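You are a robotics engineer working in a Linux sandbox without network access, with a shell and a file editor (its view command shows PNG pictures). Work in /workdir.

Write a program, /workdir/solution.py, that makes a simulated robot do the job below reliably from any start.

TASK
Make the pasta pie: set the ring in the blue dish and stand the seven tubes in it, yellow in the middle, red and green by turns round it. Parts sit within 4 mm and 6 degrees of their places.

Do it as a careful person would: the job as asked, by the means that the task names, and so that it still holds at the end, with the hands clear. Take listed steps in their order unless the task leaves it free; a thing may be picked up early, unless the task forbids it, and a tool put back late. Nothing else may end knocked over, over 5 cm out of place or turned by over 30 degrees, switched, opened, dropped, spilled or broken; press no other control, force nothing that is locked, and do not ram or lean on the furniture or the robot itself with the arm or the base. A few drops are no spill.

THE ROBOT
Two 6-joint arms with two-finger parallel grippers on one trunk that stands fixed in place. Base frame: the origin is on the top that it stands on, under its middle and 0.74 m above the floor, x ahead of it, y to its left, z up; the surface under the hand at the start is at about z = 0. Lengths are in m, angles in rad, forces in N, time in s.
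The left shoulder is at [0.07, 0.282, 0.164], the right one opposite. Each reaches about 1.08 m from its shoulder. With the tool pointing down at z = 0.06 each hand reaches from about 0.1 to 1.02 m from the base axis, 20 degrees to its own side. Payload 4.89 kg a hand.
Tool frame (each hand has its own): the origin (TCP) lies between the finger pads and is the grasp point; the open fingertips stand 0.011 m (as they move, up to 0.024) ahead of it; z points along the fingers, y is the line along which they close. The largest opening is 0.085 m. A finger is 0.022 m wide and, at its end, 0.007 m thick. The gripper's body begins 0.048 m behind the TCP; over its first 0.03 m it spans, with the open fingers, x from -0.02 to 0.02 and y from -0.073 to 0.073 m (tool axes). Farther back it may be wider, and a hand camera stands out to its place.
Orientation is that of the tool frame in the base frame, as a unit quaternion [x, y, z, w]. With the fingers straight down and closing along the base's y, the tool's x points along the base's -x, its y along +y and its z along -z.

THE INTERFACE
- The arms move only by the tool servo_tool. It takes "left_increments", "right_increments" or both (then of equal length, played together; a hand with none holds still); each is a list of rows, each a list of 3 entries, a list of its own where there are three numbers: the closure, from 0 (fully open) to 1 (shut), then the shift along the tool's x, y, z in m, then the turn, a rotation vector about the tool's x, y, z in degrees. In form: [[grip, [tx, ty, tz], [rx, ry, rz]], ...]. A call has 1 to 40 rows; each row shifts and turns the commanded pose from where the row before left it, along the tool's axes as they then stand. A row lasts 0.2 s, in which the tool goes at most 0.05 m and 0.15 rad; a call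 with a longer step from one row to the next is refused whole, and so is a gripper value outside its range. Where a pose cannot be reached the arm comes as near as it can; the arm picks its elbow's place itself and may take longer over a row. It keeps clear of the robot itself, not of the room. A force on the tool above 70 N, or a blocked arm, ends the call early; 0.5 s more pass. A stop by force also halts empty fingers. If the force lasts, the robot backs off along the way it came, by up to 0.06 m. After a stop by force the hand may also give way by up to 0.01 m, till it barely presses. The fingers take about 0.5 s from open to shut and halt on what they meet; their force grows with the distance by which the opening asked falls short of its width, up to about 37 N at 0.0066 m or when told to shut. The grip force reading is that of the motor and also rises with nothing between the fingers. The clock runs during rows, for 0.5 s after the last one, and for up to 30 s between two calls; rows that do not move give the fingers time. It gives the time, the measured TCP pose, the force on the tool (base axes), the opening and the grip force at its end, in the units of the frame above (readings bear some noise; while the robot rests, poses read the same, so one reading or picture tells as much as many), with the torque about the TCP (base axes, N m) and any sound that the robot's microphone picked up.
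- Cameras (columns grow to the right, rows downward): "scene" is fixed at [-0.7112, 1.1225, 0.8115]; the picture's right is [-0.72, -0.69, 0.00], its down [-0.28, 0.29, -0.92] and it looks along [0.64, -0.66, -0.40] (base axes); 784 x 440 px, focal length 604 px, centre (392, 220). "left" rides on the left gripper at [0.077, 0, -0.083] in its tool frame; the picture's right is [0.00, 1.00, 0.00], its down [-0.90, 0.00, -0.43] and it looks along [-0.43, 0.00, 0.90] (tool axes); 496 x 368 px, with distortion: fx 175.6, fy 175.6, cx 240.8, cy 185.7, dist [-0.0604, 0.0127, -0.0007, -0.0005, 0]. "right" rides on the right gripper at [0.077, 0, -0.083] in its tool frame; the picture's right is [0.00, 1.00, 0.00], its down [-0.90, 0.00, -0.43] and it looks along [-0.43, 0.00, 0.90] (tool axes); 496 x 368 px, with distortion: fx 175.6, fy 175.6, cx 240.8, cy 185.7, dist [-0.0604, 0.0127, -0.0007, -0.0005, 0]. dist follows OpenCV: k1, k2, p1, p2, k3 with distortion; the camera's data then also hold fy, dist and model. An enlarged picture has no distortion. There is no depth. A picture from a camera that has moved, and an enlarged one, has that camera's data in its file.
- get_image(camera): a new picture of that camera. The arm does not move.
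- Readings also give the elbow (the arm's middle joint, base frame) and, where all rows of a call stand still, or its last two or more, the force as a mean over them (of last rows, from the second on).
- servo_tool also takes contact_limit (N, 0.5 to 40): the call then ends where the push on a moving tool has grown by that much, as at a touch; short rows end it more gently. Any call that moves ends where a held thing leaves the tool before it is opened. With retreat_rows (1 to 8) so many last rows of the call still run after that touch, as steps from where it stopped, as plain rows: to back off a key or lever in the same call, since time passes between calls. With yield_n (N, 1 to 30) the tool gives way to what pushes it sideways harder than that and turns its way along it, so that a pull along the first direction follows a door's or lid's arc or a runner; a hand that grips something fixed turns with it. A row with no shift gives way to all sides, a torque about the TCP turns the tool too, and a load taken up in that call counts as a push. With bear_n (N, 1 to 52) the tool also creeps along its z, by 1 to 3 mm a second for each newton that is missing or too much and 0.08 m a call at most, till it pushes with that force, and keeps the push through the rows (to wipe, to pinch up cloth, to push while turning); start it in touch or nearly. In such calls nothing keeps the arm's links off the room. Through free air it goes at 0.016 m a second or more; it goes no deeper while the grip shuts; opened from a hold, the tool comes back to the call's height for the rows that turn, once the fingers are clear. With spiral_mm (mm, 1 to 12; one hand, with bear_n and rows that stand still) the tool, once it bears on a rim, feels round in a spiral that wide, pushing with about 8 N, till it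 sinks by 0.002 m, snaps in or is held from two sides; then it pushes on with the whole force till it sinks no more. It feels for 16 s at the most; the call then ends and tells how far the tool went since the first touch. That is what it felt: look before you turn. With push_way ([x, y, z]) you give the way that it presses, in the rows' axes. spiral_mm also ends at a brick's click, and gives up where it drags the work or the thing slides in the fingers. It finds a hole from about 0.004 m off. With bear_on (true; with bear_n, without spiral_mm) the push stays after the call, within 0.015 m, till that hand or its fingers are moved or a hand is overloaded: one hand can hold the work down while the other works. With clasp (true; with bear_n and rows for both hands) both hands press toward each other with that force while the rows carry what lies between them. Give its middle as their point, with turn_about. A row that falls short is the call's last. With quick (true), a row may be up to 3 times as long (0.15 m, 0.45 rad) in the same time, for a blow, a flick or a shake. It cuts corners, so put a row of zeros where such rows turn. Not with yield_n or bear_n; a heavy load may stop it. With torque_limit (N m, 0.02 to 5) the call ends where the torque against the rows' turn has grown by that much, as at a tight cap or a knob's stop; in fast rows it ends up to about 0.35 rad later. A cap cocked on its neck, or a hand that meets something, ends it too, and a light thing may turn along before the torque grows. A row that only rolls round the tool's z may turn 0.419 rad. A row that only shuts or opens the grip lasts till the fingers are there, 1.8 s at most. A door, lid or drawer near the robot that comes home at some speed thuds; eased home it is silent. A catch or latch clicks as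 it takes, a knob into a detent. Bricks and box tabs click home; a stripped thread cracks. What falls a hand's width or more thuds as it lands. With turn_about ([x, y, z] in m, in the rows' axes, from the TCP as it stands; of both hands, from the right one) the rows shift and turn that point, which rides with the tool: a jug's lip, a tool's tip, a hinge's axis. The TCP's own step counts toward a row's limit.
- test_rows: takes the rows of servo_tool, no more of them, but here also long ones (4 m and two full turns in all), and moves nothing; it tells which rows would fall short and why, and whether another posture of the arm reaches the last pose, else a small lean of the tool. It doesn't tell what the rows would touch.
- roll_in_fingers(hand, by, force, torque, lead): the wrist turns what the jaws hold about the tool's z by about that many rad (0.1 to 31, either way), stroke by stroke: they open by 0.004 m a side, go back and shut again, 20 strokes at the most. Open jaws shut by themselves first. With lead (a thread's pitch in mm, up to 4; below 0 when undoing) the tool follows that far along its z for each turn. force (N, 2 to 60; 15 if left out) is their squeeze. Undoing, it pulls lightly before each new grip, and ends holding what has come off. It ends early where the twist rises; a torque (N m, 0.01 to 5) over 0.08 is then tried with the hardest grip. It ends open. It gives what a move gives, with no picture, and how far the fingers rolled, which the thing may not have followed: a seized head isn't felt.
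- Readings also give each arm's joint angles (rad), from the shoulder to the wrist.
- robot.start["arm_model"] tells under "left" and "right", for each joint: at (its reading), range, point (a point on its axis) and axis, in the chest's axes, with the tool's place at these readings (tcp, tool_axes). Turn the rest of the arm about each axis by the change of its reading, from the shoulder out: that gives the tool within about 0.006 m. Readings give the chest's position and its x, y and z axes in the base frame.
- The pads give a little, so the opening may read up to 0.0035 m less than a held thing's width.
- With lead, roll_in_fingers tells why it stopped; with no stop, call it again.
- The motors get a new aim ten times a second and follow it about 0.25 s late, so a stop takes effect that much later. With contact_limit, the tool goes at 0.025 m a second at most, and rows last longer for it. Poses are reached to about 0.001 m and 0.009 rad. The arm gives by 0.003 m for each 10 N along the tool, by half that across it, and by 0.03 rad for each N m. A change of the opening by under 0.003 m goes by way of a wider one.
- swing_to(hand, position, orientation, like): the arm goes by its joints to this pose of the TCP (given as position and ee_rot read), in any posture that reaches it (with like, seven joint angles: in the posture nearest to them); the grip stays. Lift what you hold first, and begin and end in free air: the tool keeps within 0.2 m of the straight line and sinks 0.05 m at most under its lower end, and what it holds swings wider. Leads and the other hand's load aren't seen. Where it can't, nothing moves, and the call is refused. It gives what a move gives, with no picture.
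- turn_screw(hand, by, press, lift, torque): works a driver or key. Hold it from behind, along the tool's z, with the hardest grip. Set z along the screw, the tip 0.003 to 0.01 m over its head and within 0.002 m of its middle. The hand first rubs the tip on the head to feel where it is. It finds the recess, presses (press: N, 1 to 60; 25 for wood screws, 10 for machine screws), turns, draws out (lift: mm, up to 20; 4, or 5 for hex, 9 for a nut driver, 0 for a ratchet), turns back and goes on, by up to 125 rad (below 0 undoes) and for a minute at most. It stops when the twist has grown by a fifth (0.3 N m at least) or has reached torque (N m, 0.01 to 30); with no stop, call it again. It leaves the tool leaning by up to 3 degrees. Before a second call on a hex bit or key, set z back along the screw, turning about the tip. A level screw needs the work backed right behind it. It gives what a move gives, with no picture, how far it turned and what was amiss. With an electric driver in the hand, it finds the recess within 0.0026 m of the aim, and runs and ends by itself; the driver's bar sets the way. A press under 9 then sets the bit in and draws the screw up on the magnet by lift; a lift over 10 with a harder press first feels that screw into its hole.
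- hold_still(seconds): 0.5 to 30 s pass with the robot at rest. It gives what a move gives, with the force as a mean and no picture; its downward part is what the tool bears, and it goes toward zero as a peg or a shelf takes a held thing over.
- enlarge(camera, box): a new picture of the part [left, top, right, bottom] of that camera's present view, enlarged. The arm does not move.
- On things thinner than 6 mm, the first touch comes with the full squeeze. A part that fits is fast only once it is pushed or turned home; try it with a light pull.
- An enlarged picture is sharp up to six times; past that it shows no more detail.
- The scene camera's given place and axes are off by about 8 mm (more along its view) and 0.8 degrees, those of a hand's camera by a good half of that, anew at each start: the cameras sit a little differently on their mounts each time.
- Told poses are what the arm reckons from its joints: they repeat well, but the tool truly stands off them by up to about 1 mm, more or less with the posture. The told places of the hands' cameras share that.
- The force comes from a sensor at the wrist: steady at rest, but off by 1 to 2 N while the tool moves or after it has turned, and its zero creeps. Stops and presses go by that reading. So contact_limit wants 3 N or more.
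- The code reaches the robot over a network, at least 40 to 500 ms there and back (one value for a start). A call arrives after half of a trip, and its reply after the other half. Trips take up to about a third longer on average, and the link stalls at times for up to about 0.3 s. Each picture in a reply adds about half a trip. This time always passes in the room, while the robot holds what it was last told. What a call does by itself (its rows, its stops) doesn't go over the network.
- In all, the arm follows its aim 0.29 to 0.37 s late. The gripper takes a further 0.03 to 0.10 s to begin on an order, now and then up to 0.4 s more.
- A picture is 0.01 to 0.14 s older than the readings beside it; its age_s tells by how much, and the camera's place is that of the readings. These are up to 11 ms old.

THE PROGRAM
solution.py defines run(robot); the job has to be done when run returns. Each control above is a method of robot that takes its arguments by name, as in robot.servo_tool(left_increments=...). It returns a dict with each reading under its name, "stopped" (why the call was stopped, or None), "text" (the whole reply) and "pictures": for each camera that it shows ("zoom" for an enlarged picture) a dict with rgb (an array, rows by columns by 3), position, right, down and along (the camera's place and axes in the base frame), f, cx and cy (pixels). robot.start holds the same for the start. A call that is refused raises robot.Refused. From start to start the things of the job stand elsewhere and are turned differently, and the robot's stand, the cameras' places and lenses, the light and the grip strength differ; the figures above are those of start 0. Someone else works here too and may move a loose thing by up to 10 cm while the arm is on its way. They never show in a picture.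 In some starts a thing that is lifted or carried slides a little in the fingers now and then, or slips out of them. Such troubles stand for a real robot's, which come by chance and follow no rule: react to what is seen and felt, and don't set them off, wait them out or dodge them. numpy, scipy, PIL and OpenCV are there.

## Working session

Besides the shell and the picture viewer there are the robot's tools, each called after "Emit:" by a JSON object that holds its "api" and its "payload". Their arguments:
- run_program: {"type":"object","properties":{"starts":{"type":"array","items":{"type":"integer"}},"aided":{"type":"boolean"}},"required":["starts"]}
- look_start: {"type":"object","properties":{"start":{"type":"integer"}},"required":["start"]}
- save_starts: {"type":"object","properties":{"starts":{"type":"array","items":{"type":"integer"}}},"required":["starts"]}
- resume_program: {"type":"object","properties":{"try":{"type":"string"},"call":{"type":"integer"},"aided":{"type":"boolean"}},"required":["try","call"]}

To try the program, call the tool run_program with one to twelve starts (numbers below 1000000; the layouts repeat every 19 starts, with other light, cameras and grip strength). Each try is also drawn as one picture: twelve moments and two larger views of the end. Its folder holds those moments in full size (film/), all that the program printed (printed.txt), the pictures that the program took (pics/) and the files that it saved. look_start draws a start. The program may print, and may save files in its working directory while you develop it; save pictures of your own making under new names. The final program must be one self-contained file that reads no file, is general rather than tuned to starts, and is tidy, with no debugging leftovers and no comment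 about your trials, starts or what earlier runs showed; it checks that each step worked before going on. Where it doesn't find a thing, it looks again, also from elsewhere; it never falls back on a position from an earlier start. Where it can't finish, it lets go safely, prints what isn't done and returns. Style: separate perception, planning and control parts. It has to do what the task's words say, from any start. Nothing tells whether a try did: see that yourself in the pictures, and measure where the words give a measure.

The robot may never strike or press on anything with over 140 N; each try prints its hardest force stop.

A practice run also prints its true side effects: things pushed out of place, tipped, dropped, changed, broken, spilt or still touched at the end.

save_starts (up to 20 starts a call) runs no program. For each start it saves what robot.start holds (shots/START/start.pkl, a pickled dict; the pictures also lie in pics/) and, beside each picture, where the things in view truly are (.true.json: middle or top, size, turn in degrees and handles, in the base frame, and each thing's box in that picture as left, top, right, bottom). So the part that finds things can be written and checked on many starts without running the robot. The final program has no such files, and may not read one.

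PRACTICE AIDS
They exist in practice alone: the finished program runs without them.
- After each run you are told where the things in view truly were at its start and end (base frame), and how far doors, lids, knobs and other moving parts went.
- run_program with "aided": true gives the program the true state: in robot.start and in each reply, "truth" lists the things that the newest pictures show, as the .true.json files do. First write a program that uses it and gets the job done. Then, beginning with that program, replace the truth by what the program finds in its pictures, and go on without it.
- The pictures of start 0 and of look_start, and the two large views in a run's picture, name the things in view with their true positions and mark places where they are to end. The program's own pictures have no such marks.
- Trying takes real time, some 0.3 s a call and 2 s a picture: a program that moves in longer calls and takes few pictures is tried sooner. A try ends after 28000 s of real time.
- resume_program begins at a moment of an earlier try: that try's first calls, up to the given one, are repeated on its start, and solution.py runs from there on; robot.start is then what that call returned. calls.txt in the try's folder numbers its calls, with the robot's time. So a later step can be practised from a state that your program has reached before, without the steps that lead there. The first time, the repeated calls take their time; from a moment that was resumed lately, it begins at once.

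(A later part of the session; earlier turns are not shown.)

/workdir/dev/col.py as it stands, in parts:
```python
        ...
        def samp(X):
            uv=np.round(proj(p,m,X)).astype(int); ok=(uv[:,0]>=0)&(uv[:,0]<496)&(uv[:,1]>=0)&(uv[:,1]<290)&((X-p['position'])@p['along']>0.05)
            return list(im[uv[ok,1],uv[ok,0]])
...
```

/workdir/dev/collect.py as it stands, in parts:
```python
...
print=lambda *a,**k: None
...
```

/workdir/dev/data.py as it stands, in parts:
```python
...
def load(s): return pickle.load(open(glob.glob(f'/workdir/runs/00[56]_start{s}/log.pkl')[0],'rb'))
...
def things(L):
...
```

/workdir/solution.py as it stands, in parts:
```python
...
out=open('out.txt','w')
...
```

View /workdir/dev/a.png

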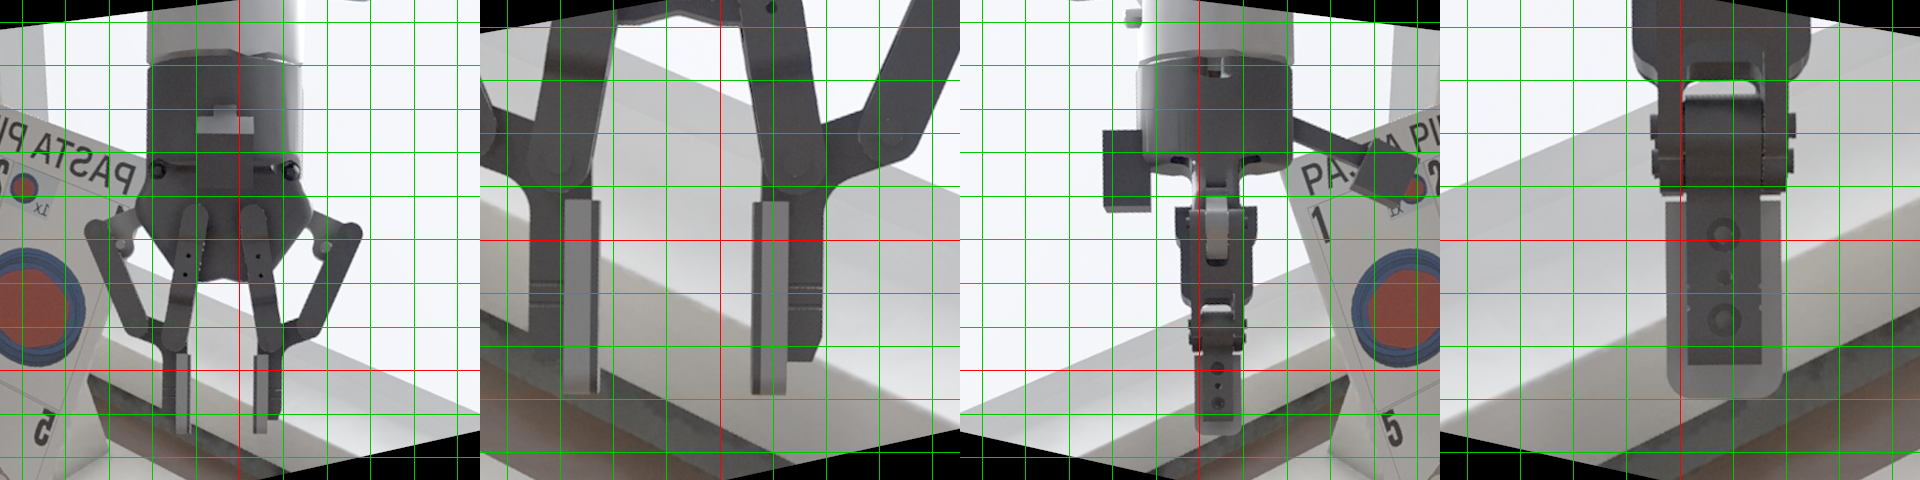

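```bash
cd /workdir/dev
cat > p0_common.py <<'E'
"""Pasta pie: set the baking ring in the blue dish and stand seven tubes in it.

The program works in rounds. Each round it looks at the table and into the dish
with the hand cameras, does the next step that is still missing, and so checks
the step before it. The file has four parts: shapes, perception, planning and
control. Lengths are in metres and angles in radians; a pose is a 4 x 4 matrix
in the base frame.
"""
import copy
import itertools
from dataclasses import dataclass, field

import cv2
import numpy as np
from scipy.ndimage import gaussian_filter1d, map_coordinates
from scipy.optimize import least_squares
from scipy.spatial.transform import Rotation

# =============================================================================
# Shapes
# =============================================================================

DEG = np.pi / 180
UP = np.array([0.0, 0.0, 1.0])

TUBE_RADIUS, TUBE_LENGTH = 0.015, 0.048
FILLING_RADIUS, FILLING_RECESS = 0.0127, 0.0015
RING_RADIUS, RING_WALL, RING_HEIGHT = 0.0484, 0.0023, 0.034  # radius to mid-wall
CLASP_REACH, CLASP_HALF = 0.056, np.array([0.0063, 0.011, 0.01])
DISH_RADIUS, DISH_BORE, DISH_HEIGHT, DISH_FLOOR = 0.0599, 0.051, 0.0167, 0.008
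BOARD_HALF = np.array([0.065, 0.07, 0.005])
LEAFLET_WIDTH, LEAFLET_LENGTH, LEAFLET_DEPTH, LEAFLET_LEAN = 0.42, 0.297, 0.195, 30 * DEG

# The pie as the leaflet draws it: the ring's clasp as seen from the robot, then
# each tube in the leaflet's order, with its bearing from the clasp (None: middle).
CLASP_BEARING = -110 * DEG
TUBE_PITCH = 0.0312
RECIPE = (("green", 140), ("red", 80), ("red", 200), ("green", 260),
          ("yellow", None), ("green", 20), ("red", 320))
COLOURS = ("green", "red", "yellow")

FULL_OPENING = 0.085


def unit(vectors):
    return vectors / np.maximum(np.linalg.norm(vectors, axis=-1, keepdims=True), 1e-12)


def heading(angles):
    """Level unit vectors at these bearings."""
    angles = np.asarray(angles, float)
    return np.stack([np.cos(angles), np.sin(angles), np.zeros_like(angles)], -1)


def round_about(count):
    return np.arange(count) * 2 * np.pi / count


def lattice(*ranges):
    """Every combination of the given values, one to a row."""
    return np.stack(np.meshgrid(*ranges, indexing="ij"), -1).reshape(-1, len(ranges)).astype(float)


def level_gap(a, b):
    return np.linalg.norm(np.asarray(a)[..., :2] - np.asarray(b)[..., :2], axis=-1)


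def turn(vector):
    return Rotation.from_rotvec(vector).as_matrix()


def turn_between(a, b):
    """Rotation vector that takes pose a to pose b, in the axes of a."""
    return Rotation.from_matrix(a[:3, :3].T @ b[:3, :3]).as_rotvec()


def make_pose(position, axes=None):
    pose = np.eye(4)
    pose[:3, 3] = position
    if axes is not None:
        pose[:3, :3] = axes
    return pose


def shifted(pose, shift):
    return make_pose(pose[:3, 3] + shift, pose[:3, :3])


def place(pose, points):
    """Points given in the frame of a pose, in the base frame."""
    return points @ pose[:3, :3].T + pose[:3, 3]


def within(pose, points):
    """Points given in the base frame, in the frame of a pose."""
    return (points - pose[:3, 3]) @ pose[:3, :3]


def between(a, b, share):
    return make_pose(a[:3, 3] + share * (b[:3, 3] - a[:3, 3]), a[:3, :3] @ turn(share * turn_between(a, b)))


def steps(a, b, length, angle):
    """Poses along the straight way from a to b (without a), at most so far apart."""
    count = int(np.ceil(max(np.linalg.norm(b[:3, 3] - a[:3, 3]) / length,
                            np.linalg.norm(turn_between(a, b)) / angle, 1)))
    return [between(a, b, (k + 1) / count) for k in range(count)]


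def pointing_down(yaw=0.0, pitch=0.0):
    """Tool axes with the fingers down; a positive pitch swings the view backward."""
    return turn(yaw * UP) @ np.diag([-1.0, 1.0, -1.0]) @ turn([0.0, pitch, 0.0])


def fingertip(opening):
    """How far the fingertips stand ahead of the TCP."""
    return float(np.interp(opening, [0.0, 0.017, 0.03, 0.043, 0.06, 0.085],
                           [0.024, 0.0242, 0.0236, 0.0224, 0.019, 0.011]))


def hand_boxes(opening):
    """The gripper and its camera as boxes (x, y and z ranges) in the tool frame."""
    pad, tip = opening / 2, fingertip(opening)
    finger = [((-0.011, 0.011), (pad, pad + 0.007), (tip - 0.038, tip)),
              ((-0.007, 0.007), (pad + 0.007, pad + 0.0135), (tip - 0.04, tip - 0.007)),
              ((-0.014, 0.014), (pad, pad + 0.033), (-0.048, tip - 0.04))]
    mirrored = [(x, (-y[1], -y[0]), z) for x, y, z in finger]
    return finger + mirrored + [((-0.02, 0.02), (-0.073, 0.073), (-0.09, -0.048)),
                                ((-0.054, -0.03), (-0.02, 0.02), (-0.118, -0.078)),
                                ((-0.038, 0.038), (-0.038, 0.038), (-0.19, -0.094)),
                                ((0.06, 0.093), (-0.014, 0.014), (-0.115, -0.081))]


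@dataclass
class Tube:
    colour: str
    centre: np.ndarray
    axis: np.ndarray = field(default_factory=UP.copy)

    @property
    def upright(self):
        return abs(self.axis[2]) > np.cos(5 * DEG)

    @property
    def top(self):
        return self.centre + self.axis * TUBE_LENGTH / 2

    @property
    def pose(self):
        across = unit(np.cross(self.axis, [1.0, 0.0, 0.0] if abs(self.axis[2]) > 0.7 else UP))
        return make_pose(self.centre, np.c_[across, np.cross(self.axis, across), self.axis])

    def surface(self, margin=0.0):
        rim = heading(round_about(12)) * (TUBE_RADIUS + margin)
        levels = np.linspace(-1, 1, 3) * (TUBE_LENGTH / 2 + margin)
        return place(self.pose, np.vstack([rim + UP * level for level in levels]))


@dataclass
class Scene:
    """What stands where. The dish, the ring and the leaflet are placed by their feet."""
    dish: np.ndarray = None
    ring: np.ndarray = None
    leaflet: np.ndarray = None
    boards: list = field(default_factory=list)
    loose: list = field(default_factory=list)  # tubes outside the dish
    in_dish: list = field(default_factory=list)
    table_sides: tuple = (-0.58, 0.48)  # the wall stands at the right one


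E
cat > p1_perception.py <<'E'
# =============================================================================
# Perception
# =============================================================================

def ramp(values, low, high):
    return np.clip((values - low) / (high - low), 0.0, 1.0)


def mean_seen(values, axis=-1, least=1):
    """Mean that leaves out what was not seen, and falls off where under `least` values were."""
    return np.nansum(values, axis) / np.maximum(np.sum(~np.isnan(values), axis), least)


def colour_layers(rgb):
    """Per-pixel features: memberships of the colours, and channels for finding edges."""
    image = cv2.GaussianBlur(rgb.astype(np.float32), (0, 0), 0.8)
    red, _, blue = np.moveaxis(image, -1, 0)
    hue, saturation, value = np.moveaxis(cv2.cvtColor(image / 255, cv2.COLOR_RGB2HSV), -1, 0)
    hue = (hue + 60) % 360 - 60
    lit = ramp(value, 0.05, 0.1)

    def band(low, high):
        return ramp(hue, low - 2, low + 2) * ramp(hue, high + 2, high - 2) * lit

    return {"red": band(-4, 21) * ramp(saturation - 0.013 * np.maximum(hue, 5), 0.3, 0.39),
            "yellow": band(32, 59) * ramp(saturation + 0.011 * np.minimum(hue, 48), 0.85, 0.92),
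            "green": band(61, 140) * ramp(saturation, 0.18, 0.26),
            "blue": band(200, 250) * ramp(saturation, 0.25, 0.4),
            "wood": band(4, 34) * ramp(saturation, 0.1, 0.2),
            "pale": ramp(saturation, 0.28, 0.18) * ramp(value, 0.25, 0.4),
            "log red": np.log(red + 8), "log blue": np.log(blue + 8),
            "blue level": blue.copy(), "blue over red": blue - red}


class View:
    """A picture free of distortion. What it does not show reads as NaN."""

    def __init__(self, picture, mount):
        self.told_position = np.asarray(picture["position"], float)
        self.told_axes = np.array([picture["right"], picture["down"], picture["along"]], float)
        self.focal = picture["f"]
        self.middle = np.array([picture["cx"], picture["cy"]]) - 0.5
        self.layers = colour_layers(picture["rgb"])
        self.set_mount(mount)

    def set_mount(self, mount):
        """Apply how the camera sits off its told place: a shift and a turn in its own axes."""
        self.position = self.told_position + mount[:3] @ self.told_axes
        self.axes = turn(mount[3:]).T @ self.told_axes

    def project(self, points):
        local = (points - self.position) @ self.axes.T
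        return local[..., :2] / np.maximum(local[..., 2:], 1e-3) * self.focal + self.middle

    def on_plane(self, pixels, origin, normal=UP):
        """Where the rays of these pixels meet a plane."""
        rays = ((pixels - self.middle) / self.focal) @ self.axes[:2] + self.axes[2]
        return self.position + rays * ((origin - self.position) @ normal / (rays @ normal))[..., None]

    def pixel_size(self, point):
        return (point - self.position) @ self.axes[2] / self.focal

    def sample(self, layer, points):
        pixels = self.project(points)
        return map_coordinates(self.layers[layer], [pixels[..., 1], pixels[..., 0]], order=1, cval=np.nan)

    def without(self, solids, layers=None):
        """A copy in which the convex hulls of these sets of points count as not seen."""
        hidden = np.zeros(self.layers["red"].shape, np.uint8)
        for points in solids:
            if np.max((points - self.position) @ self.axes[2]) > 0.02:
                cv2.fillConvexPoly(hidden, cv2.convexHull(np.round(self.project(points)).astype(np.int32)), 1)
        view = copy.copy(self)
        view.layers = {name: np.where(hidden, np.float32(np.nan), layer) if name in (layers or self.layers) else layer
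                       for name, layer in self.layers.items()}
        return view

    def blobs(self, layer, height, least_area):
        """(area, middle) of each patch of a colour, taken to lie at this height."""
        _, _, stats, middles = cv2.connectedComponentsWithStats((self.layers[layer] > 0.5).astype(np.uint8))
        points = self.on_plane(middles[1:], UP * height)
        sizes = self.pixel_size(points)
        areas = stats[1:, cv2.CC_STAT_AREA] * sizes ** 2
        return [(area, point) for area, point, size in zip(areas, points, sizes) if area > least_area and size > 0]


def best_of(score, trials):
    values = np.concatenate([score(part) for part in np.array_split(trials, len(trials) // 2000 + 1)])
    return trials[np.argmax(values)], float(values.max())


def climb(score, start, spread, rounds=6):
    """Maximise a score over rows of parameters, by ever narrower clouds of trials."""
    clouds = np.random.default_rng(0).uniform(-1, 1, (rounds, 30 * np.count_nonzero(spread), len(start)))
    clouds[:, 0] = 0
    best, value = np.asarray(start, float), 0.0
    for k, cloud in enumerate(clouds):
        best, value = best_of(score, best + cloud * spread * 0.08 ** (k / (rounds - 1)))
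    return best, value


def laid_out(trials, points):
    """Points of a thing on the table, for each row of (x, y, yaw)."""
    points = np.asarray(points)
    ahead, aside = heading(trials[:, 2])[:, None], heading(trials[:, 2] + np.pi / 2)[:, None]
    return (trials * [1, 1, 0])[:, None] + points[:, :1] * ahead + points[:, 1:2] * aside + points[:, 2:] * UP


# --- Circles: the dish's rim and the tubes' fillings --------------------------

def circle_edge(view, layer, centre, radius, reach, least_step):
    """Pixels near a level circle where a layer falls most steeply on the way out."""
    size = view.pixel_size(centre)
    if size <= 0:
        return np.zeros((0, 2))
    spokes = heading(round_about(120))
    reach = max(reach, 2.5 * size)
    radii = radius + np.arange(-reach, reach, size / 2)
    profile = view.sample(layer, centre + spokes[:, None] * radii[:, None])
    fall = np.nan_to_num(-2 * gaussian_filter1d(profile, 1.5, axis=1, order=1, mode="nearest"))
    peak = np.clip(fall.argmax(1), 1, len(radii) - 2)
    before, at, after = (fall[np.arange(len(peak)), peak + k] for k in (-1, 0, 1))
    finer = np.clip(0.5 * (before - after) / np.minimum(before - 2 * at + after, -1e-9), -1, 1)
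    good = (at > least_step) & (at >= np.maximum(before, after)) & ~np.isnan(profile).any(1)
    return view.project(centre + spokes * (radii[peak] + finer * size / 2)[:, None])[good]


def off_circle(view, pixels, centre, radius, normal=UP):
    return np.linalg.norm(view.on_plane(pixels, centre, normal) - centre, axis=-1) - radius


def robust_fit(misfit, start, scale):
    return least_squares(lambda x: misfit(x) / scale, start, loss="cauchy", x_scale=1e-3, max_nfev=40).x


def fit_dish(views, guess, calibrate=False):
    """Fit the rim of the dish. Returns its foot, the camera's mount and the share of the rim that fits.

    With `calibrate`, the views come from one camera in several poses and its mount is fitted too.
    """
    def off_rim(x):
        for view in views if calibrate else ():
            view.set_mount(x[2:])
        return [off_circle(view, pixels, np.r_[x[:2], DISH_HEIGHT], DISH_RADIUS) for view, pixels in zip(views, edges)]

    start = np.r_[guess[:2], np.zeros(6 if calibrate else 0)]
    x = start
    for reach in (0.02, 0.008, 0.003, 0.0015) if calibrate else (0.007, 0.003, 0.0015):
        edges = [circle_edge(view, "blue over red", np.r_[x[:2], DISH_HEIGHT], DISH_RADIUS, reach, 2.5)
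                 for view in views]
        x = robust_fit(lambda v: np.concatenate(off_rim(v) + [0.01 * (v - start)]), x, reach / 6)
    shares = [np.sum(np.abs(off) < 0.0005) / 120 for off in off_rim(x)]
    return np.r_[x[:2], 0.0], x[2:], min(shares)


def off_filling(view, pixels, top, axis=UP):
    """The filling lies below the rim, which hides its near side."""
    return np.maximum(off_circle(view, pixels, top, FILLING_RADIUS, axis),
                      off_circle(view, pixels, top - axis * FILLING_RECESS, FILLING_RADIUS, axis))


def fit_filling(views, guess, tilt_axis=None):
    """Fit the filling of a standing tube. Returns its top, its axis and the share of the edge that fits."""
    def unpack(x):
        return x[:3], UP if tilt_axis is None else turn(x[3] * tilt_axis) @ UP

    def off_edge(x):
        return np.concatenate([off_filling(view, pixels, *unpack(x)) for view, pixels in zip(views, edges)])

    start = np.r_[guess, [] if tilt_axis is None else 0.0]
    x = start
    for reach in (0.005, 0.003, 0.0015):
        edges = [circle_edge(view, "blue level", x[:3] - UP * FILLING_RECESS / 2, FILLING_RADIUS - reach / 3, reach, 5)
                 for view in views]
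        x = robust_fit(lambda v: np.r_[off_edge(v), 1e4 * reach ** 2 * (v - start)[:3], reach * (v - start)[3:]],
                       x, reach / 3)
    return *unpack(x), np.sum(np.abs(off_edge(x)) < 0.0007) / (120 * len(views))


# --- Things on the table ------------------------------------------------------

def find_table_sides(views):
    """Where the wood ends on the right and on the left."""
    across = np.arange(0.44, 0.8, 0.005)
    sides = []
    for sign in (-1, 1):
        points = lattice(np.arange(0.2, 0.55, 0.02), sign * across, [0.0]).reshape(-1, len(across), 3)
        wood = mean_seen(np.vstack([view.sample("wood", points) for view in views]), axis=0)
        sides.append(sign * across[np.argmax(np.cumsum(wood - 0.35))])
    return tuple(sides)


def bright_outline(views, inside, outside):
    """A score for how much brighter than its surround a flat thing is, all along its edge."""
    def score(trials):
        inner, outer = laid_out(trials, inside), laid_out(trials, outside)
        steps_up = [np.clip(2 * (view.sample("log blue", inner) - view.sample("log blue", outer)), -1, 1)
                    for view in views]
        return mean_seen(np.array(steps_up), axis=0).mean(-1)
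    return score


def leaflet_point(across, along):
    """A point of the sheet, from the middle of its foot; x runs to the back."""
    across, along = np.broadcast_arrays(across, along)
    return np.stack([along * np.sin(LEAFLET_LEAN), across, along * np.cos(LEAFLET_LEAN)], -1)


def find_leaflet(views):
    def outline(inset):
        half, along = LEAFLET_WIDTH / 2, np.linspace(0.02, 0.14, 4)
        return np.vstack([leaflet_point(np.linspace(0.01 - half, half - 0.01, 16), inset),
                          leaflet_point(half - inset, along), leaflet_point(inset - half, along)])

    trials = lattice(np.arange(0.25, 0.72, 0.015), np.arange(-0.3, 0.31, 0.025), np.arange(-28, 29, 4) * DEG)
    rough, _ = best_of(bright_outline(views, outline(0.012), outline(-0.025)), trials)
    (x, y, yaw), value = climb(bright_outline(views, outline(0.005), outline(-0.008)), rough, [0.02, 0.03, 4 * DEG], 8)
    return make_pose([x, y, 0.0], turn(yaw * UP)) if value > 0.45 else None


def clear_of_leaflet(points, leaflet, margin):
    if leaflet is None:
        return np.ones(np.shape(points)[:-1], bool)
    local = within(leaflet, points * [1, 1, 0])
    return (local[..., 0] < -margin) | (np.abs(local[..., 1]) > LEAFLET_WIDTH / 2 + margin)


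def without_leaflet(views, leaflet):
    if leaflet is None:
        return views
    sheet = leaflet_point(np.array([-0.5, 0.5, 0.5, -0.5]) * LEAFLET_WIDTH, np.array([0.01, 0.01, 0.3, 0.3]))
    return [view.without([place(leaflet, sheet)]) for view in views]


def table_points(scene, step, margin):
    """A grid over the table, clear of the leaflet and of the robot's feet."""
    points = lattice(np.arange(0.0, 0.66, step), np.arange(*scene.table_sides, step), [0.0])
    feet = np.array([[0.0, 0.0], [0.06, 0.42], [0.06, -0.42]])
    free = level_gap(points[:, None], feet).min(1) > 0.04 + margin
    return points[free & clear_of_leaflet(points, scene.leaflet, margin)]


def find_dish(views, scene):
    spokes = heading(round_about(24))
    rim, beyond = spokes * (DISH_RADIUS - 0.004) + UP * DISH_HEIGHT, spokes * (DISH_RADIUS + 0.008) + UP * DISH_HEIGHT

    def score(trials):
        return mean_seen(np.hstack([view.sample("blue", laid_out(trials, rim))
                                    - view.sample("blue", laid_out(trials, beyond)) for view in views]), least=24)

    rough, _ = best_of(score, table_points(scene, 0.008, 0.04))
    foot, value = climb(score, rough, [0.008, 0.008, 0.0])
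    return foot if value > 0.3 else None


def find_boards(views, scene):
    def outline(inset):
        (x, y), shares = BOARD_HALF[:2] - inset, np.linspace(-0.75, 0.75, 4)
        top = [2 * BOARD_HALF[2]]
        return np.vstack([lattice([-x, x], shares * BOARD_HALF[1], top), lattice(shares * BOARD_HALF[0], [-y, y], top)])

    spots = table_points(scene, 0.012, 0.04)
    patches = spots[:, None] + lattice([-0.03, 0, 0.03], [-0.03, 0, 0.03], [2 * BOARD_HALF[2]])
    spots = spots[mean_seen(np.hstack([view.sample("pale", patches) for view in views])) > 0.2]
    boards = []
    while len(spots) and len(boards) < 2:
        trials = np.vstack([spots + UP * yaw for yaw in np.arange(0, 90, 10) * DEG])
        rough, _ = best_of(bright_outline(views, outline(0.012), outline(-0.012)), trials)
        fine = bright_outline(views, outline(0.003), outline(-0.003))
        (x, y, yaw), value = max((climb(fine, rough + UP * quarter, [0.015, 0.015, 12 * DEG], 8)
                                  for quarter in (0, np.pi / 2)), key=lambda fit: fit[1])
        if value < 0.5:
            break
        boards.append(make_pose([x, y, BOARD_HALF[2]], turn(yaw * UP)))
        spots = spots[level_gap(spots, [x, y]) > 0.11]
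    return boards


def find_ring(views, scene):
    """Rough pose of the ring outside the dish, from its dark wall; its clasp is left open."""
    spokes = heading(round_about(24))
    wall = spokes * RING_RADIUS + UP * RING_HEIGHT / 2

    def score(trials):
        points, darker = laid_out(trials, wall), []
        for view in views:
            sight = view.position - points
            beside = spokes * (0.007 + np.abs((sight * spokes).sum(-1) / sight[..., 2]) * RING_HEIGHT / 2)[..., None]
            around = np.minimum(view.sample("log red", points + beside), view.sample("log red", points - beside))
            darker.append(np.clip(2 * (around - view.sample("log red", points)), -0.5, 1))
        return mean_seen(np.array(darker), axis=0).mean(-1)

    spots = table_points(scene, 0.007, 0.04)
    rough, _ = best_of(score, spots[level_gap(spots, scene.dish) > 0.03])
    foot, value = climb(score, rough, [0.007, 0.007, 0.0])
    return make_pose(foot) if value > 0.3 else None


def fit_ring(views, guess, reach):
    """Exact pose of the ring from close views, x toward its clasp; None if it is not there."""
    def change(first, second):
        return np.hstack([np.sqrt(np.hypot(*(view.sample(layer, first) - view.sample(layer, second)
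                                             for layer in ("log red", "log blue")))) for view in views])

    spokes = heading(round_about(60))

    def rim_score(width):
        def score(trials):
            def circle(offset):
                rim = spokes * (RING_RADIUS + offset)
                return trials[:, None, :3] + rim + (trials[:, 3:] @ rim[:, :2].T)[..., None] * UP
            sides = [change(circle(sign * (RING_WALL - width) / 2), circle(sign * (RING_WALL + width) / 2))
                     for sign in (-1, 1)]
            return mean_seen(np.minimum(*sides) + np.mean(sides, axis=0), least=40) / 2
        return score

    offsets = np.arange(-reach, reach + 1e-6, 0.001)
    trials = np.r_[guess + UP * RING_HEIGHT, 0.0, 0.0] + lattice(offsets, offsets, [0], [0], [0])
    rough, _ = best_of(rim_score(RING_WALL), trials)
    top, value = climb(rim_score(0.0012), rough, [0.0015, 0.0015, 0, 0, 0])
    if value < 0.3:
        return None

    def clasp_score(trials):
        def sides(inset):
            x, y, z = CLASP_HALF[0] - inset, CLASP_HALF[1] - inset, [top[2] - 0.001]
            edge = np.vstack([lattice([-0.002, 0.001, 0.004], [-y, y], z), lattice([x], [-0.007, 0, 0.007], z)])
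            return laid_out(trials, edge + [CLASP_REACH, 0.0, 0.0])
        return sum(mean_seen(change(sides(inset), sides(-inset)), least=6) for inset in (0.0007, 0.002))

    (_, _, yaw), _ = best_of(clasp_score, lattice([top[0]], [top[1]], round_about(720)))
    pose = make_pose(top[:3] - UP * RING_HEIGHT, turn(yaw * UP))
    pose[3, 0] = value
    return pose


# --- Tubes --------------------------------------------------------------------

def tube_samples():
    """Sample points of a tube as seen by a camera: its side, rim, filling and surround.

    Their coordinates run toward the camera, across the tube, along it, and along its picture.
    """
    def arc(angles, radius, along, outward=0.0):
        return [(radius * np.cos(a), (radius + outward) * np.sin(a), along, -outward * np.cos(a)) for a in angles]

    half, lengthwise = TUBE_LENGTH / 2, np.linspace(-0.0205, 0.0205, 5)
    front = np.arcsin(np.linspace(-0.84, 0.84, 5))
    side = sum((arc(front, TUBE_RADIUS, along) for along in lengthwise), [])
    rim = arc(round_about(8), (TUBE_RADIUS + FILLING_RADIUS) / 2, half)
    filling = arc(round_about(8), FILLING_RADIUS - 0.003, half)
    surround = (arc(front, TUBE_RADIUS, -half, 0.0025) + arc(front + np.pi, TUBE_RADIUS, half, 0.0025)
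                + sum((arc([-np.pi / 2, np.pi / 2], TUBE_RADIUS, along, 0.0025) for along in lengthwise), []))
    return [np.array(part) for part in (side, rim, filling, surround)]


TUBE_SAMPLES = tube_samples()


def tube_axes(trials):
    return heading(trials[..., 3]) * np.sin(trials[..., 4:5]) + UP * np.cos(trials[..., 4:5])


def tube_score(views, colour):
    """A score for rows of (x, y, z, bearing, tilt): the overlap of such a tube with its colour."""
    def score(trials):
        centres, axes = trials[:, :3], tube_axes(trials)
        shared, joint = 0.0, 0.25
        for view in views:
            sight = unit(view.position - centres)
            end_on = (sight * axes).sum(-1)
            along = axes * np.where(end_on < 0, -1, 1)[:, None]
            across = unit(np.cross(along, sight))
            frames = np.stack([np.cross(across, along), across, along, np.cross(sight, across)], 1)
            side, rim, filling, surround = (centres[:, None] + part @ frames for part in TUBE_SAMPLES)
            for points, area in ((side, np.sqrt(np.maximum(1 - end_on ** 2, 0))), (rim, 0.14 * np.abs(end_on))):
                coloured = view.sample(colour, points)
                shared = shared + area * np.nan_to_num(coloured).mean(-1)
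                joint = joint + area * (~np.isnan(coloured)).mean(-1)
            wrong = view.sample(colour, filling) + 0.5 * (1 - view.sample("pale", filling)) * np.abs(axes[:, 2:])
            joint = joint + 0.35 * np.abs(end_on) * np.nan_to_num(wrong).mean(-1)
            joint = joint + 0.5 * np.nan_to_num(view.sample(colour, surround)).mean(-1)
        return shared / joint
    return score


def fit_tube(views, colour, near):
    """The tube that best explains a patch of colour, and its score."""
    around = near + lattice([-0.03, 0, 0.03], [-0.03, 0, 0.03], [0])
    views = [view for view in views if not np.isnan(view.sample("pale", around)).all()]
    if not views:
        return None, 0.0
    score, offsets, fits = tube_score(views, colour), np.arange(-0.03, 0.031, 0.006), []
    for floor in (0.0, 2 * BOARD_HALF[2]):
        for height, bearings, tilt in ((TUBE_LENGTH / 2, [0], 0), (TUBE_RADIUS, round_about(6) / 2, np.pi / 2)):
            rough, _ = best_of(score, lattice(near[0] + offsets, near[1] + offsets, [floor + height], bearings, [tilt]))
            fits.append(climb(score, rough, [0.006, 0.006, 0, tilt / 4, 0], 5))
    best, value = max(fits, key=lambda fit: fit[1])
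    return Tube(colour, best[:3], tube_axes(best)), value


def pie_hull(dish):
    rim = heading(round_about(24)) * RING_RADIUS
    return dish + np.vstack([rim + UP * DISH_FLOOR, rim + UP * (DISH_FLOOR + TUBE_LENGTH)])


def find_tubes(views, scene, wanted):
    """The tubes outside the dish that lie where `wanted` holds, the surest first."""
    sauce = scene.dish + heading(round_about(24)) * DISH_BORE + UP * DISH_FLOOR
    views = [view.without([sauce], ["red"]).without([tube.surface(0.004) for tube in scene.in_dish], COLOURS)
             for view in views]
    found = []
    for colour in COLOURS:
        tried = []
        for _ in range(10):
            patches = [(area, point) for view in views for area, point in view.blobs(colour, 0.022, 1.5e-4)
                       if wanted(point) and all(level_gap(point, other) > 0.015 for other in tried)]
            if not patches:
                break
            point = max(patches, key=lambda patch: patch[0])[1]
            tube, value = fit_tube(views, colour, point)
            if value > 0.33 and all(np.linalg.norm(tube.centre - other.centre) > 0.024 for _, other in found):
                found.append((value, tube))
                tube.value = value
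                views = [view.without([tube.surface(0.003)], COLOURS) for view in views]
            else:
                tried.append(point)
    return [tube for _, tube in sorted(found, key=lambda entry: -entry[0])]


E
cat > t1.py <<'E'
import time,sys
from data import *
exec(open('p0_common.py').read()+open('p1_perception.py').read())
np.set_printoptions(precision=1,suppress=True,linewidth=170)
M=pickle.load(open('mounts.pkl','rb'))
vals=[]
_climb=climb
def climb(*a,**k):
    r=_climb(*a,**k); vals.append(round(r[1],2)); return r
def mk(s,e):
    h=e['hand']; tool=make_pose(e['st'][h+'_position'],Rotation.from_quat(e['st'][h+'_ee_rot']).as_matrix())
    return View(e['pic'],M[s,h][:6]).without([place(tool,lattice(*b)) for b in hand_boxes(e['st'][h+'_width'])[:7]])
if __name__=='__main__':
  for s in map(int,sys.argv[1:]):
    L=load(s); W=things(L); T=[time.time()]
    V=[mk(s,e) for e in L if e['tag']=='parkz']
    sc=Scene(); sc.table_sides=find_table_sides(V); sc.leaflet=find_leaflet(V); lv=vals[-1]; T.append(time.time())
    V=without_leaflet(V,sc.leaflet)
    sc.dish=find_dish(V,sc); dv=vals[-1]; T.append(time.time())
    sc.boards=find_boards(V,sc); bv=vals[-4:]; T.append(time.time())
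    ring=find_ring(V,sc); rv=vals[-1]; T.append(time.time())
    tubes=find_tubes(V,sc,lambda p:-0.1<p[0]<0.75 and sc.table_sides[0]<p[1]<sc.table_sides[1]+0.03); T.append(time.time())
    print(s,np.round(np.array(sc.table_sides)-W['dish']['centre'][1],2).tolist(),'leaf',lv,within(sc.leaflet,np.array(W['leaflet']['centre']))[:2]*1000,'dish',dv,'%.1f'%(level_gap(sc.dish,W['dish']['centre'])*1000),'boards',max(bv[:2]),max(bv[2:]),np.array([min(level_gap(b[:3,3],t['centre']) for t in W['boards'])*1000 for b in sc.boards]),'ring',rv,ring is not None and '%.1f'%(level_gap(ring[:3,3],W['ring']['centre'])*1000),np.diff(T))
    o=[]
    for t in tubes:
        g=min(W['tubes'],key=lambda g:level_gap(g['centre'],t.centre)); d=np.linalg.norm(g['centre']-t.centre)*1000
        o.append('%s%.2f/%.0f%s'%(t.colour[0],t.value,d,'' if (g['tilt']==0)==t.upright and g['colour']==t.colour else '!!'))
    print('    ',len(tubes),' '.join(o))
E
export OMP_NUM_THREADS=1 OPENBLAS_NUM_THREADS=1; python3 t1.py 0 1 2 3 4 5 6 7 8 9 > o1 2>&1 & python3 t1.py 10 11 12 13 14 15 16 17 18 > o2 2>&1; wait; cat o1 o2
```

```text
0 [-0.59, 0.6] leaf 0.55 [ 94.5 -84.2] dish 1.0 2.9 boards 1.0 0.96 [2.1 0.8] ring 0.24 False [0.2 0.2 0.1 0.2 0.4]
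     7 g0.69/2 g0.65/3 r0.62/1 g0.57/11 r0.57/1 r0.53/3 y0.42/2
1 [-0.6, 0.6] leaf 0.75 [92.2 -8. ] dish 0.94 3.3 boards 0.96 0.89 [2.8 2.7] ring 0.39 5.3 [0.2 0.2 0.1 0.3 0.5]
     6 g0.74/2 g0.68/1 r0.60/1 g0.60/2 r0.52/4 r0.49/1
2 [-0.6, 0.6] leaf 0.74 [95. -7.] dish 0.97 2.9 boards 0.96 1.0 [1.7 0.4] ring 0.45 6.9 [0.2 0.2 0.1 0.3 0.4]
     7 g0.76/1 g0.72/1 r0.67/1 r0.59/1 r0.57/1 g0.47/1 y0.42/3
3 [-0.6, 0.6] leaf 0.92 [98.6  1.2] dish 0.84 2.8 boards 0.94 0.86 [2.4 2.8] ring 0.3 False [0.2 0.2 0.2 0.2 0.4]
     7 g0.75/2 g0.71/1 r0.62/1 r0.62/1 g0.62/13 r0.55/1 y0.52/1
4 [-0.59, 0.6] leaf 0.81 [97.5  1.5] dish 0.97 2.2 boards 1.0 0.98 [1.8 2.3] ring 0.36 12.4 [0.2 0.2 0.1 0.2 0.5]
     7 g0.77/2 r0.75/2 g0.69/1 r0.68/2 g0.64/1 r0.62/1 y0.53/1
5 [-0.6, 0.6] leaf 0.75 [96.2 -3.9] dish 0.97 2.9 boards 0.95 0.95 [1.3 2.6] ring 0.38 6.6 [0.2 0.2 0.1 0.3 0.5]
     7 r0.76/2 g0.74/1 g0.70/1 r0.67/2 g0.66/1 r0.61/1 y0.47/3
6 [-0.6, 0.6] leaf 0.76 [95.1 -6.9] dish 0.98 2.1 boards 0.97 0.9 [2.7 4. ] ring 0.34 11.7 [0.2 0.2 0.1 0.3 0.4]
     6 r0.87/0 g0.74/1 g0.69/2 r0.67/1 g0.62/1 r0.56/2
7 [-0.6, 0.6] leaf 0.77 [95.1 -6.6] dish 0.99 2.7 boards 1.0 0.97 [1.7 3. ] ring 0.37 10.4 [0.2 0.2 0.1 0.3 0.4]
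     7 r0.83/1 g0.77/1 g0.72/1 r0.70/1 g0.67/1 r0.58/1 y0.56/1
8 [-0.6, 0.6] leaf 0.79 [97.9 -2. ] dish 0.99 2.7 boards 0.99 0.83 [0.8 1.1] ring 0.34 4.2 [0.2 0.2 0.2 0.3 0.5]
     7 y0.86/1 r0.84/1 g0.69/2 g0.66/0 g0.64/2 r0.59/0 r0.52/0
9 [-0.6, 0.6] leaf 0.79 [96.2 -0.3] dish 1.0 1.2 boards 0.96 0.87 [0.5 1.3] ring 0.77 5.8 [0.2 0.2 0.1 0.2 0.5]
     7 r0.84/1 g0.69/1 g0.68/1 g0.68/1 r0.64/1 r0.58/1 y0.40/2
10 [-0.6, 0.6] leaf 0.74 [96.1 -4.6] dish 1.0 1.8 boards 0.98 0.99 [1.2 1.6] ring 0.42 6.1 [0.2 0.2 0.1 0.3 0.5]
     7 g0.81/1 r0.75/2 g0.69/1 g0.68/1 r0.62/1 r0.49/2 y0.48/1
11 [-0.6, 0.6] leaf 0.82 [96.5 -4.4] dish 0.98 2.6 boards 1.0 0.96 [2.1 1.7] ring 0.24 False [0.2 0.2 0.1 0.2 0.5]
     7 g0.79/1 r0.68/1 g0.62/1 r0.41/1 r0.39/1 y0.38/1 g0.37/1
12 [-0.6, 0.6] leaf 0.92 [97.1 -5.7] dish 0.99 3.1 boards 0.94 0.93 [3.7 1.2] ring 0.3 6.9 [0.2 0.2 0.2 0.2 0.4]
     7 r0.83/2 g0.81/0 g0.73/1 g0.69/2 r0.67/1 r0.63/1 y0.47/2
13 [-0.6, 0.6] leaf 0.83 [95.6 -2.2] dish 1.0 0.7 boards 0.98 0.97 [2.3 1.4] ring 0.57 5.1 [0.2 0.2 0.2 0.3 0.5]
     7 g0.87/1 y0.82/1 g0.79/1 r0.67/1 g0.66/2 r0.62/0 r0.49/1
14 [-0.6, 0.6] leaf 1.0 [98.  -5.8] dish 0.9 1.5 boards 0.95 0.85 [2.5 2. ] ring 0.41 11.8 [0.2 0.2 0.1 0.2 0.5]
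     7 g0.80/0 g0.78/2 g0.71/1 r0.59/1 r0.58/0 y0.55/1 r0.52/0
15 [-0.6, 0.6] leaf 0.79 [96.3 -5.3] dish 0.92 1.1 boards 0.97 0.97 [2.1 0.9] ring 0.27 False [0.2 0.2 0.1 0.3 0.5]
     7 y0.71/1 g0.67/1 r0.66/1 g0.62/1 g0.59/3 r0.54/2 r0.52/1
16 [-0.6, 0.6] leaf 0.9 [95.6 -4.3] dish 1.0 1.3 boards 1.0 0.89 [2.2 1.9] ring 0.36 5.2 [0.2 0.2 0.1 0.3 0.5]
     7 r0.87/1 y0.87/1 g0.81/1 g0.81/1 g0.78/1 r0.73/1 r0.61/1
17 [-0.59, 0.6] leaf 0.79 [96.9 -4.4] dish 1.0 1.8 boards 1.0 0.93 [1.9 1.7] ring 0.3 5.5 [0.2 0.2 0.1 0.3 0.5]
     7 g0.82/0 g0.70/1 g0.68/2 r0.63/1 y0.62/2 r0.60/0 r0.59/2
18 [-0.6, 0.6] leaf 0.81 [96.3  0.8] dish 1.0 0.5 boards 0.98 1.0 [1.4 1.4] ring 0.31 3.3 [0.2 0.2 0.1 0.3 0.5]
     7 y0.85/1 g0.75/1 g0.66/1 r0.62/2 g0.62/1 r0.54/1 r0.50/1
```

```bash
cd /workdir && ls -la . dev runs | head -100
```

```text
.:
total 32
drwxr-xr-x  7 agent agent 4096 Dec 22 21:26 .
drwxr-xr-x 22 root  root  4096 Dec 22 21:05 ..
drwxr-xr-x  2 agent agent 4096 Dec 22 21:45 dev
drwxr-xr-x  2 agent agent 4096 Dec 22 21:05 pics
drwxr-xr-x 25 agent agent 4096 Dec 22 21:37 runs
drwxr-xr-x 22 agent agent 4096 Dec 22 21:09 shots
-rw-r--r--  1 agent agent 3903 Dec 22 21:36 solution.py
drwxr-xr-x  3 agent agent 4096 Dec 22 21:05 start0

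dev:
total 133664
drwxr-xr-x 2 agent agent      4096 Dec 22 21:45 .
drwxr-xr-x 7 agent agent      4096 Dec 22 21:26 ..
-rw-r--r-- 1 agent agent   1044199 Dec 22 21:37 a.png
-rw-r--r-- 1 agent agent      2273 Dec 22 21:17 base.py
-rw-r--r-- 1 agent agent      3364 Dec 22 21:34 cal1.py
-rw-r--r-- 1 agent agent      1617 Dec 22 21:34 cal2.py
-rw-r--r-- 1 agent agent 126210257 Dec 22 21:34 calobs.pkl
-rw-r--r-- 1 agent agent      2145 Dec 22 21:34 col.py
-rw-r--r-- 1 agent agent      3779 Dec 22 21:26 collect.py
-rw-r--r-- 1 agent agent    183921 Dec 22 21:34 colours.pkl
-rw-r--r-- 1 agent agent      1415 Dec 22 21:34 data.py
-rw-r--r-- 1 agent agent       982 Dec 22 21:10 lay.py
-rw-r--r-- 1 agent agent   3167492 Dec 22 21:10 m0.png
-rw-r--r-- 1 agent agent   3135360 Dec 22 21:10 m12.png
-rw-r--r-- 1 agent agent   3022198 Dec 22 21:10 m6.png
-rw-r--r-- 1 agent agent       431 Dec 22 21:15 mont.py
-rw-r--r-- 1 agent agent      3933 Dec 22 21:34 mounts.pkl
-rw-r--r-- 1 agent agent      1747 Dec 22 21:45 o1
-rw-r--r-- 1 agent agent      1585 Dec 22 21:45 o2
-rw-r--r-- 1 agent agent      6096 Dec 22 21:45 p0_common.py
-rw-r--r-- 1 agent agent     21086 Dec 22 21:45 p1_perception.py
-rw-r--r-- 1 agent agent      1192 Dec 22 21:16 rect.py
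-rw-r--r-- 1 agent agent      1911 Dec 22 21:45 t1.py

runs:
total 100
drwxr-xr-x 25 agent agent 4096 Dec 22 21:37 .
drwxr-xr-x  7 agent agent 4096 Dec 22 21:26 ..
drwxr-xr-x  3 agent agent 4096 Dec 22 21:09 002_start1
drwxr-xr-x  4 agent agent 4096 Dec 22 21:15 003_start17
drwxr-xr-x  4 agent agent 4096 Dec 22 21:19 004_start16
drwxr-xr-x  4 agent agent 4096 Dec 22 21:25 005_start0
drwxr-xr-x  4 agent agent 4096 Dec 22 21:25 005_start1
drwxr-xr-x  4 agent agent 4096 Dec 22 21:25 005_start2
drwxr-xr-x  4 agent agent 4096 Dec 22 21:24 005_start3
drwxr-xr-x  4 agent agent 4096 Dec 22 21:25 005_start4
drwxr-xr-x  4 agent agent 4096 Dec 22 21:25 005_start5
drwxr-xr-x  4 agent agent 4096 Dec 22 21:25 005_start6
drwxr-xr-x  4 agent agent 4096 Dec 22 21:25 005_start7
drwxr-xr-x  4 agent agent 4096 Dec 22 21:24 005_start8
drwxr-xr-x  4 agent agent 4096 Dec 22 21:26 005_start9
drwxr-xr-x  4 agent agent 4096 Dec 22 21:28 006_start10
drwxr-xr-x  4 agent agent 4096 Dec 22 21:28 006_start11
drwxr-xr-x  4 agent agent 4096 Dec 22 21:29 006_start12
drwxr-xr-x  4 agent agent 4096 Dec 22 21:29 006_start13
drwxr-xr-x  4 agent agent 4096 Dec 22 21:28 006_start14
drwxr-xr-x  4 agent agent 4096 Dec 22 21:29 006_start15
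drwxr-xr-x  4 agent agent 4096 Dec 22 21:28 006_start16
drwxr-xr-x  4 agent agent 4096 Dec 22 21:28 006_start17
drwxr-xr-x  4 agent agent 4096 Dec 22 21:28 006_start18
drwxr-xr-x  4 agent agent 4096 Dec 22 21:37 007_start10
```

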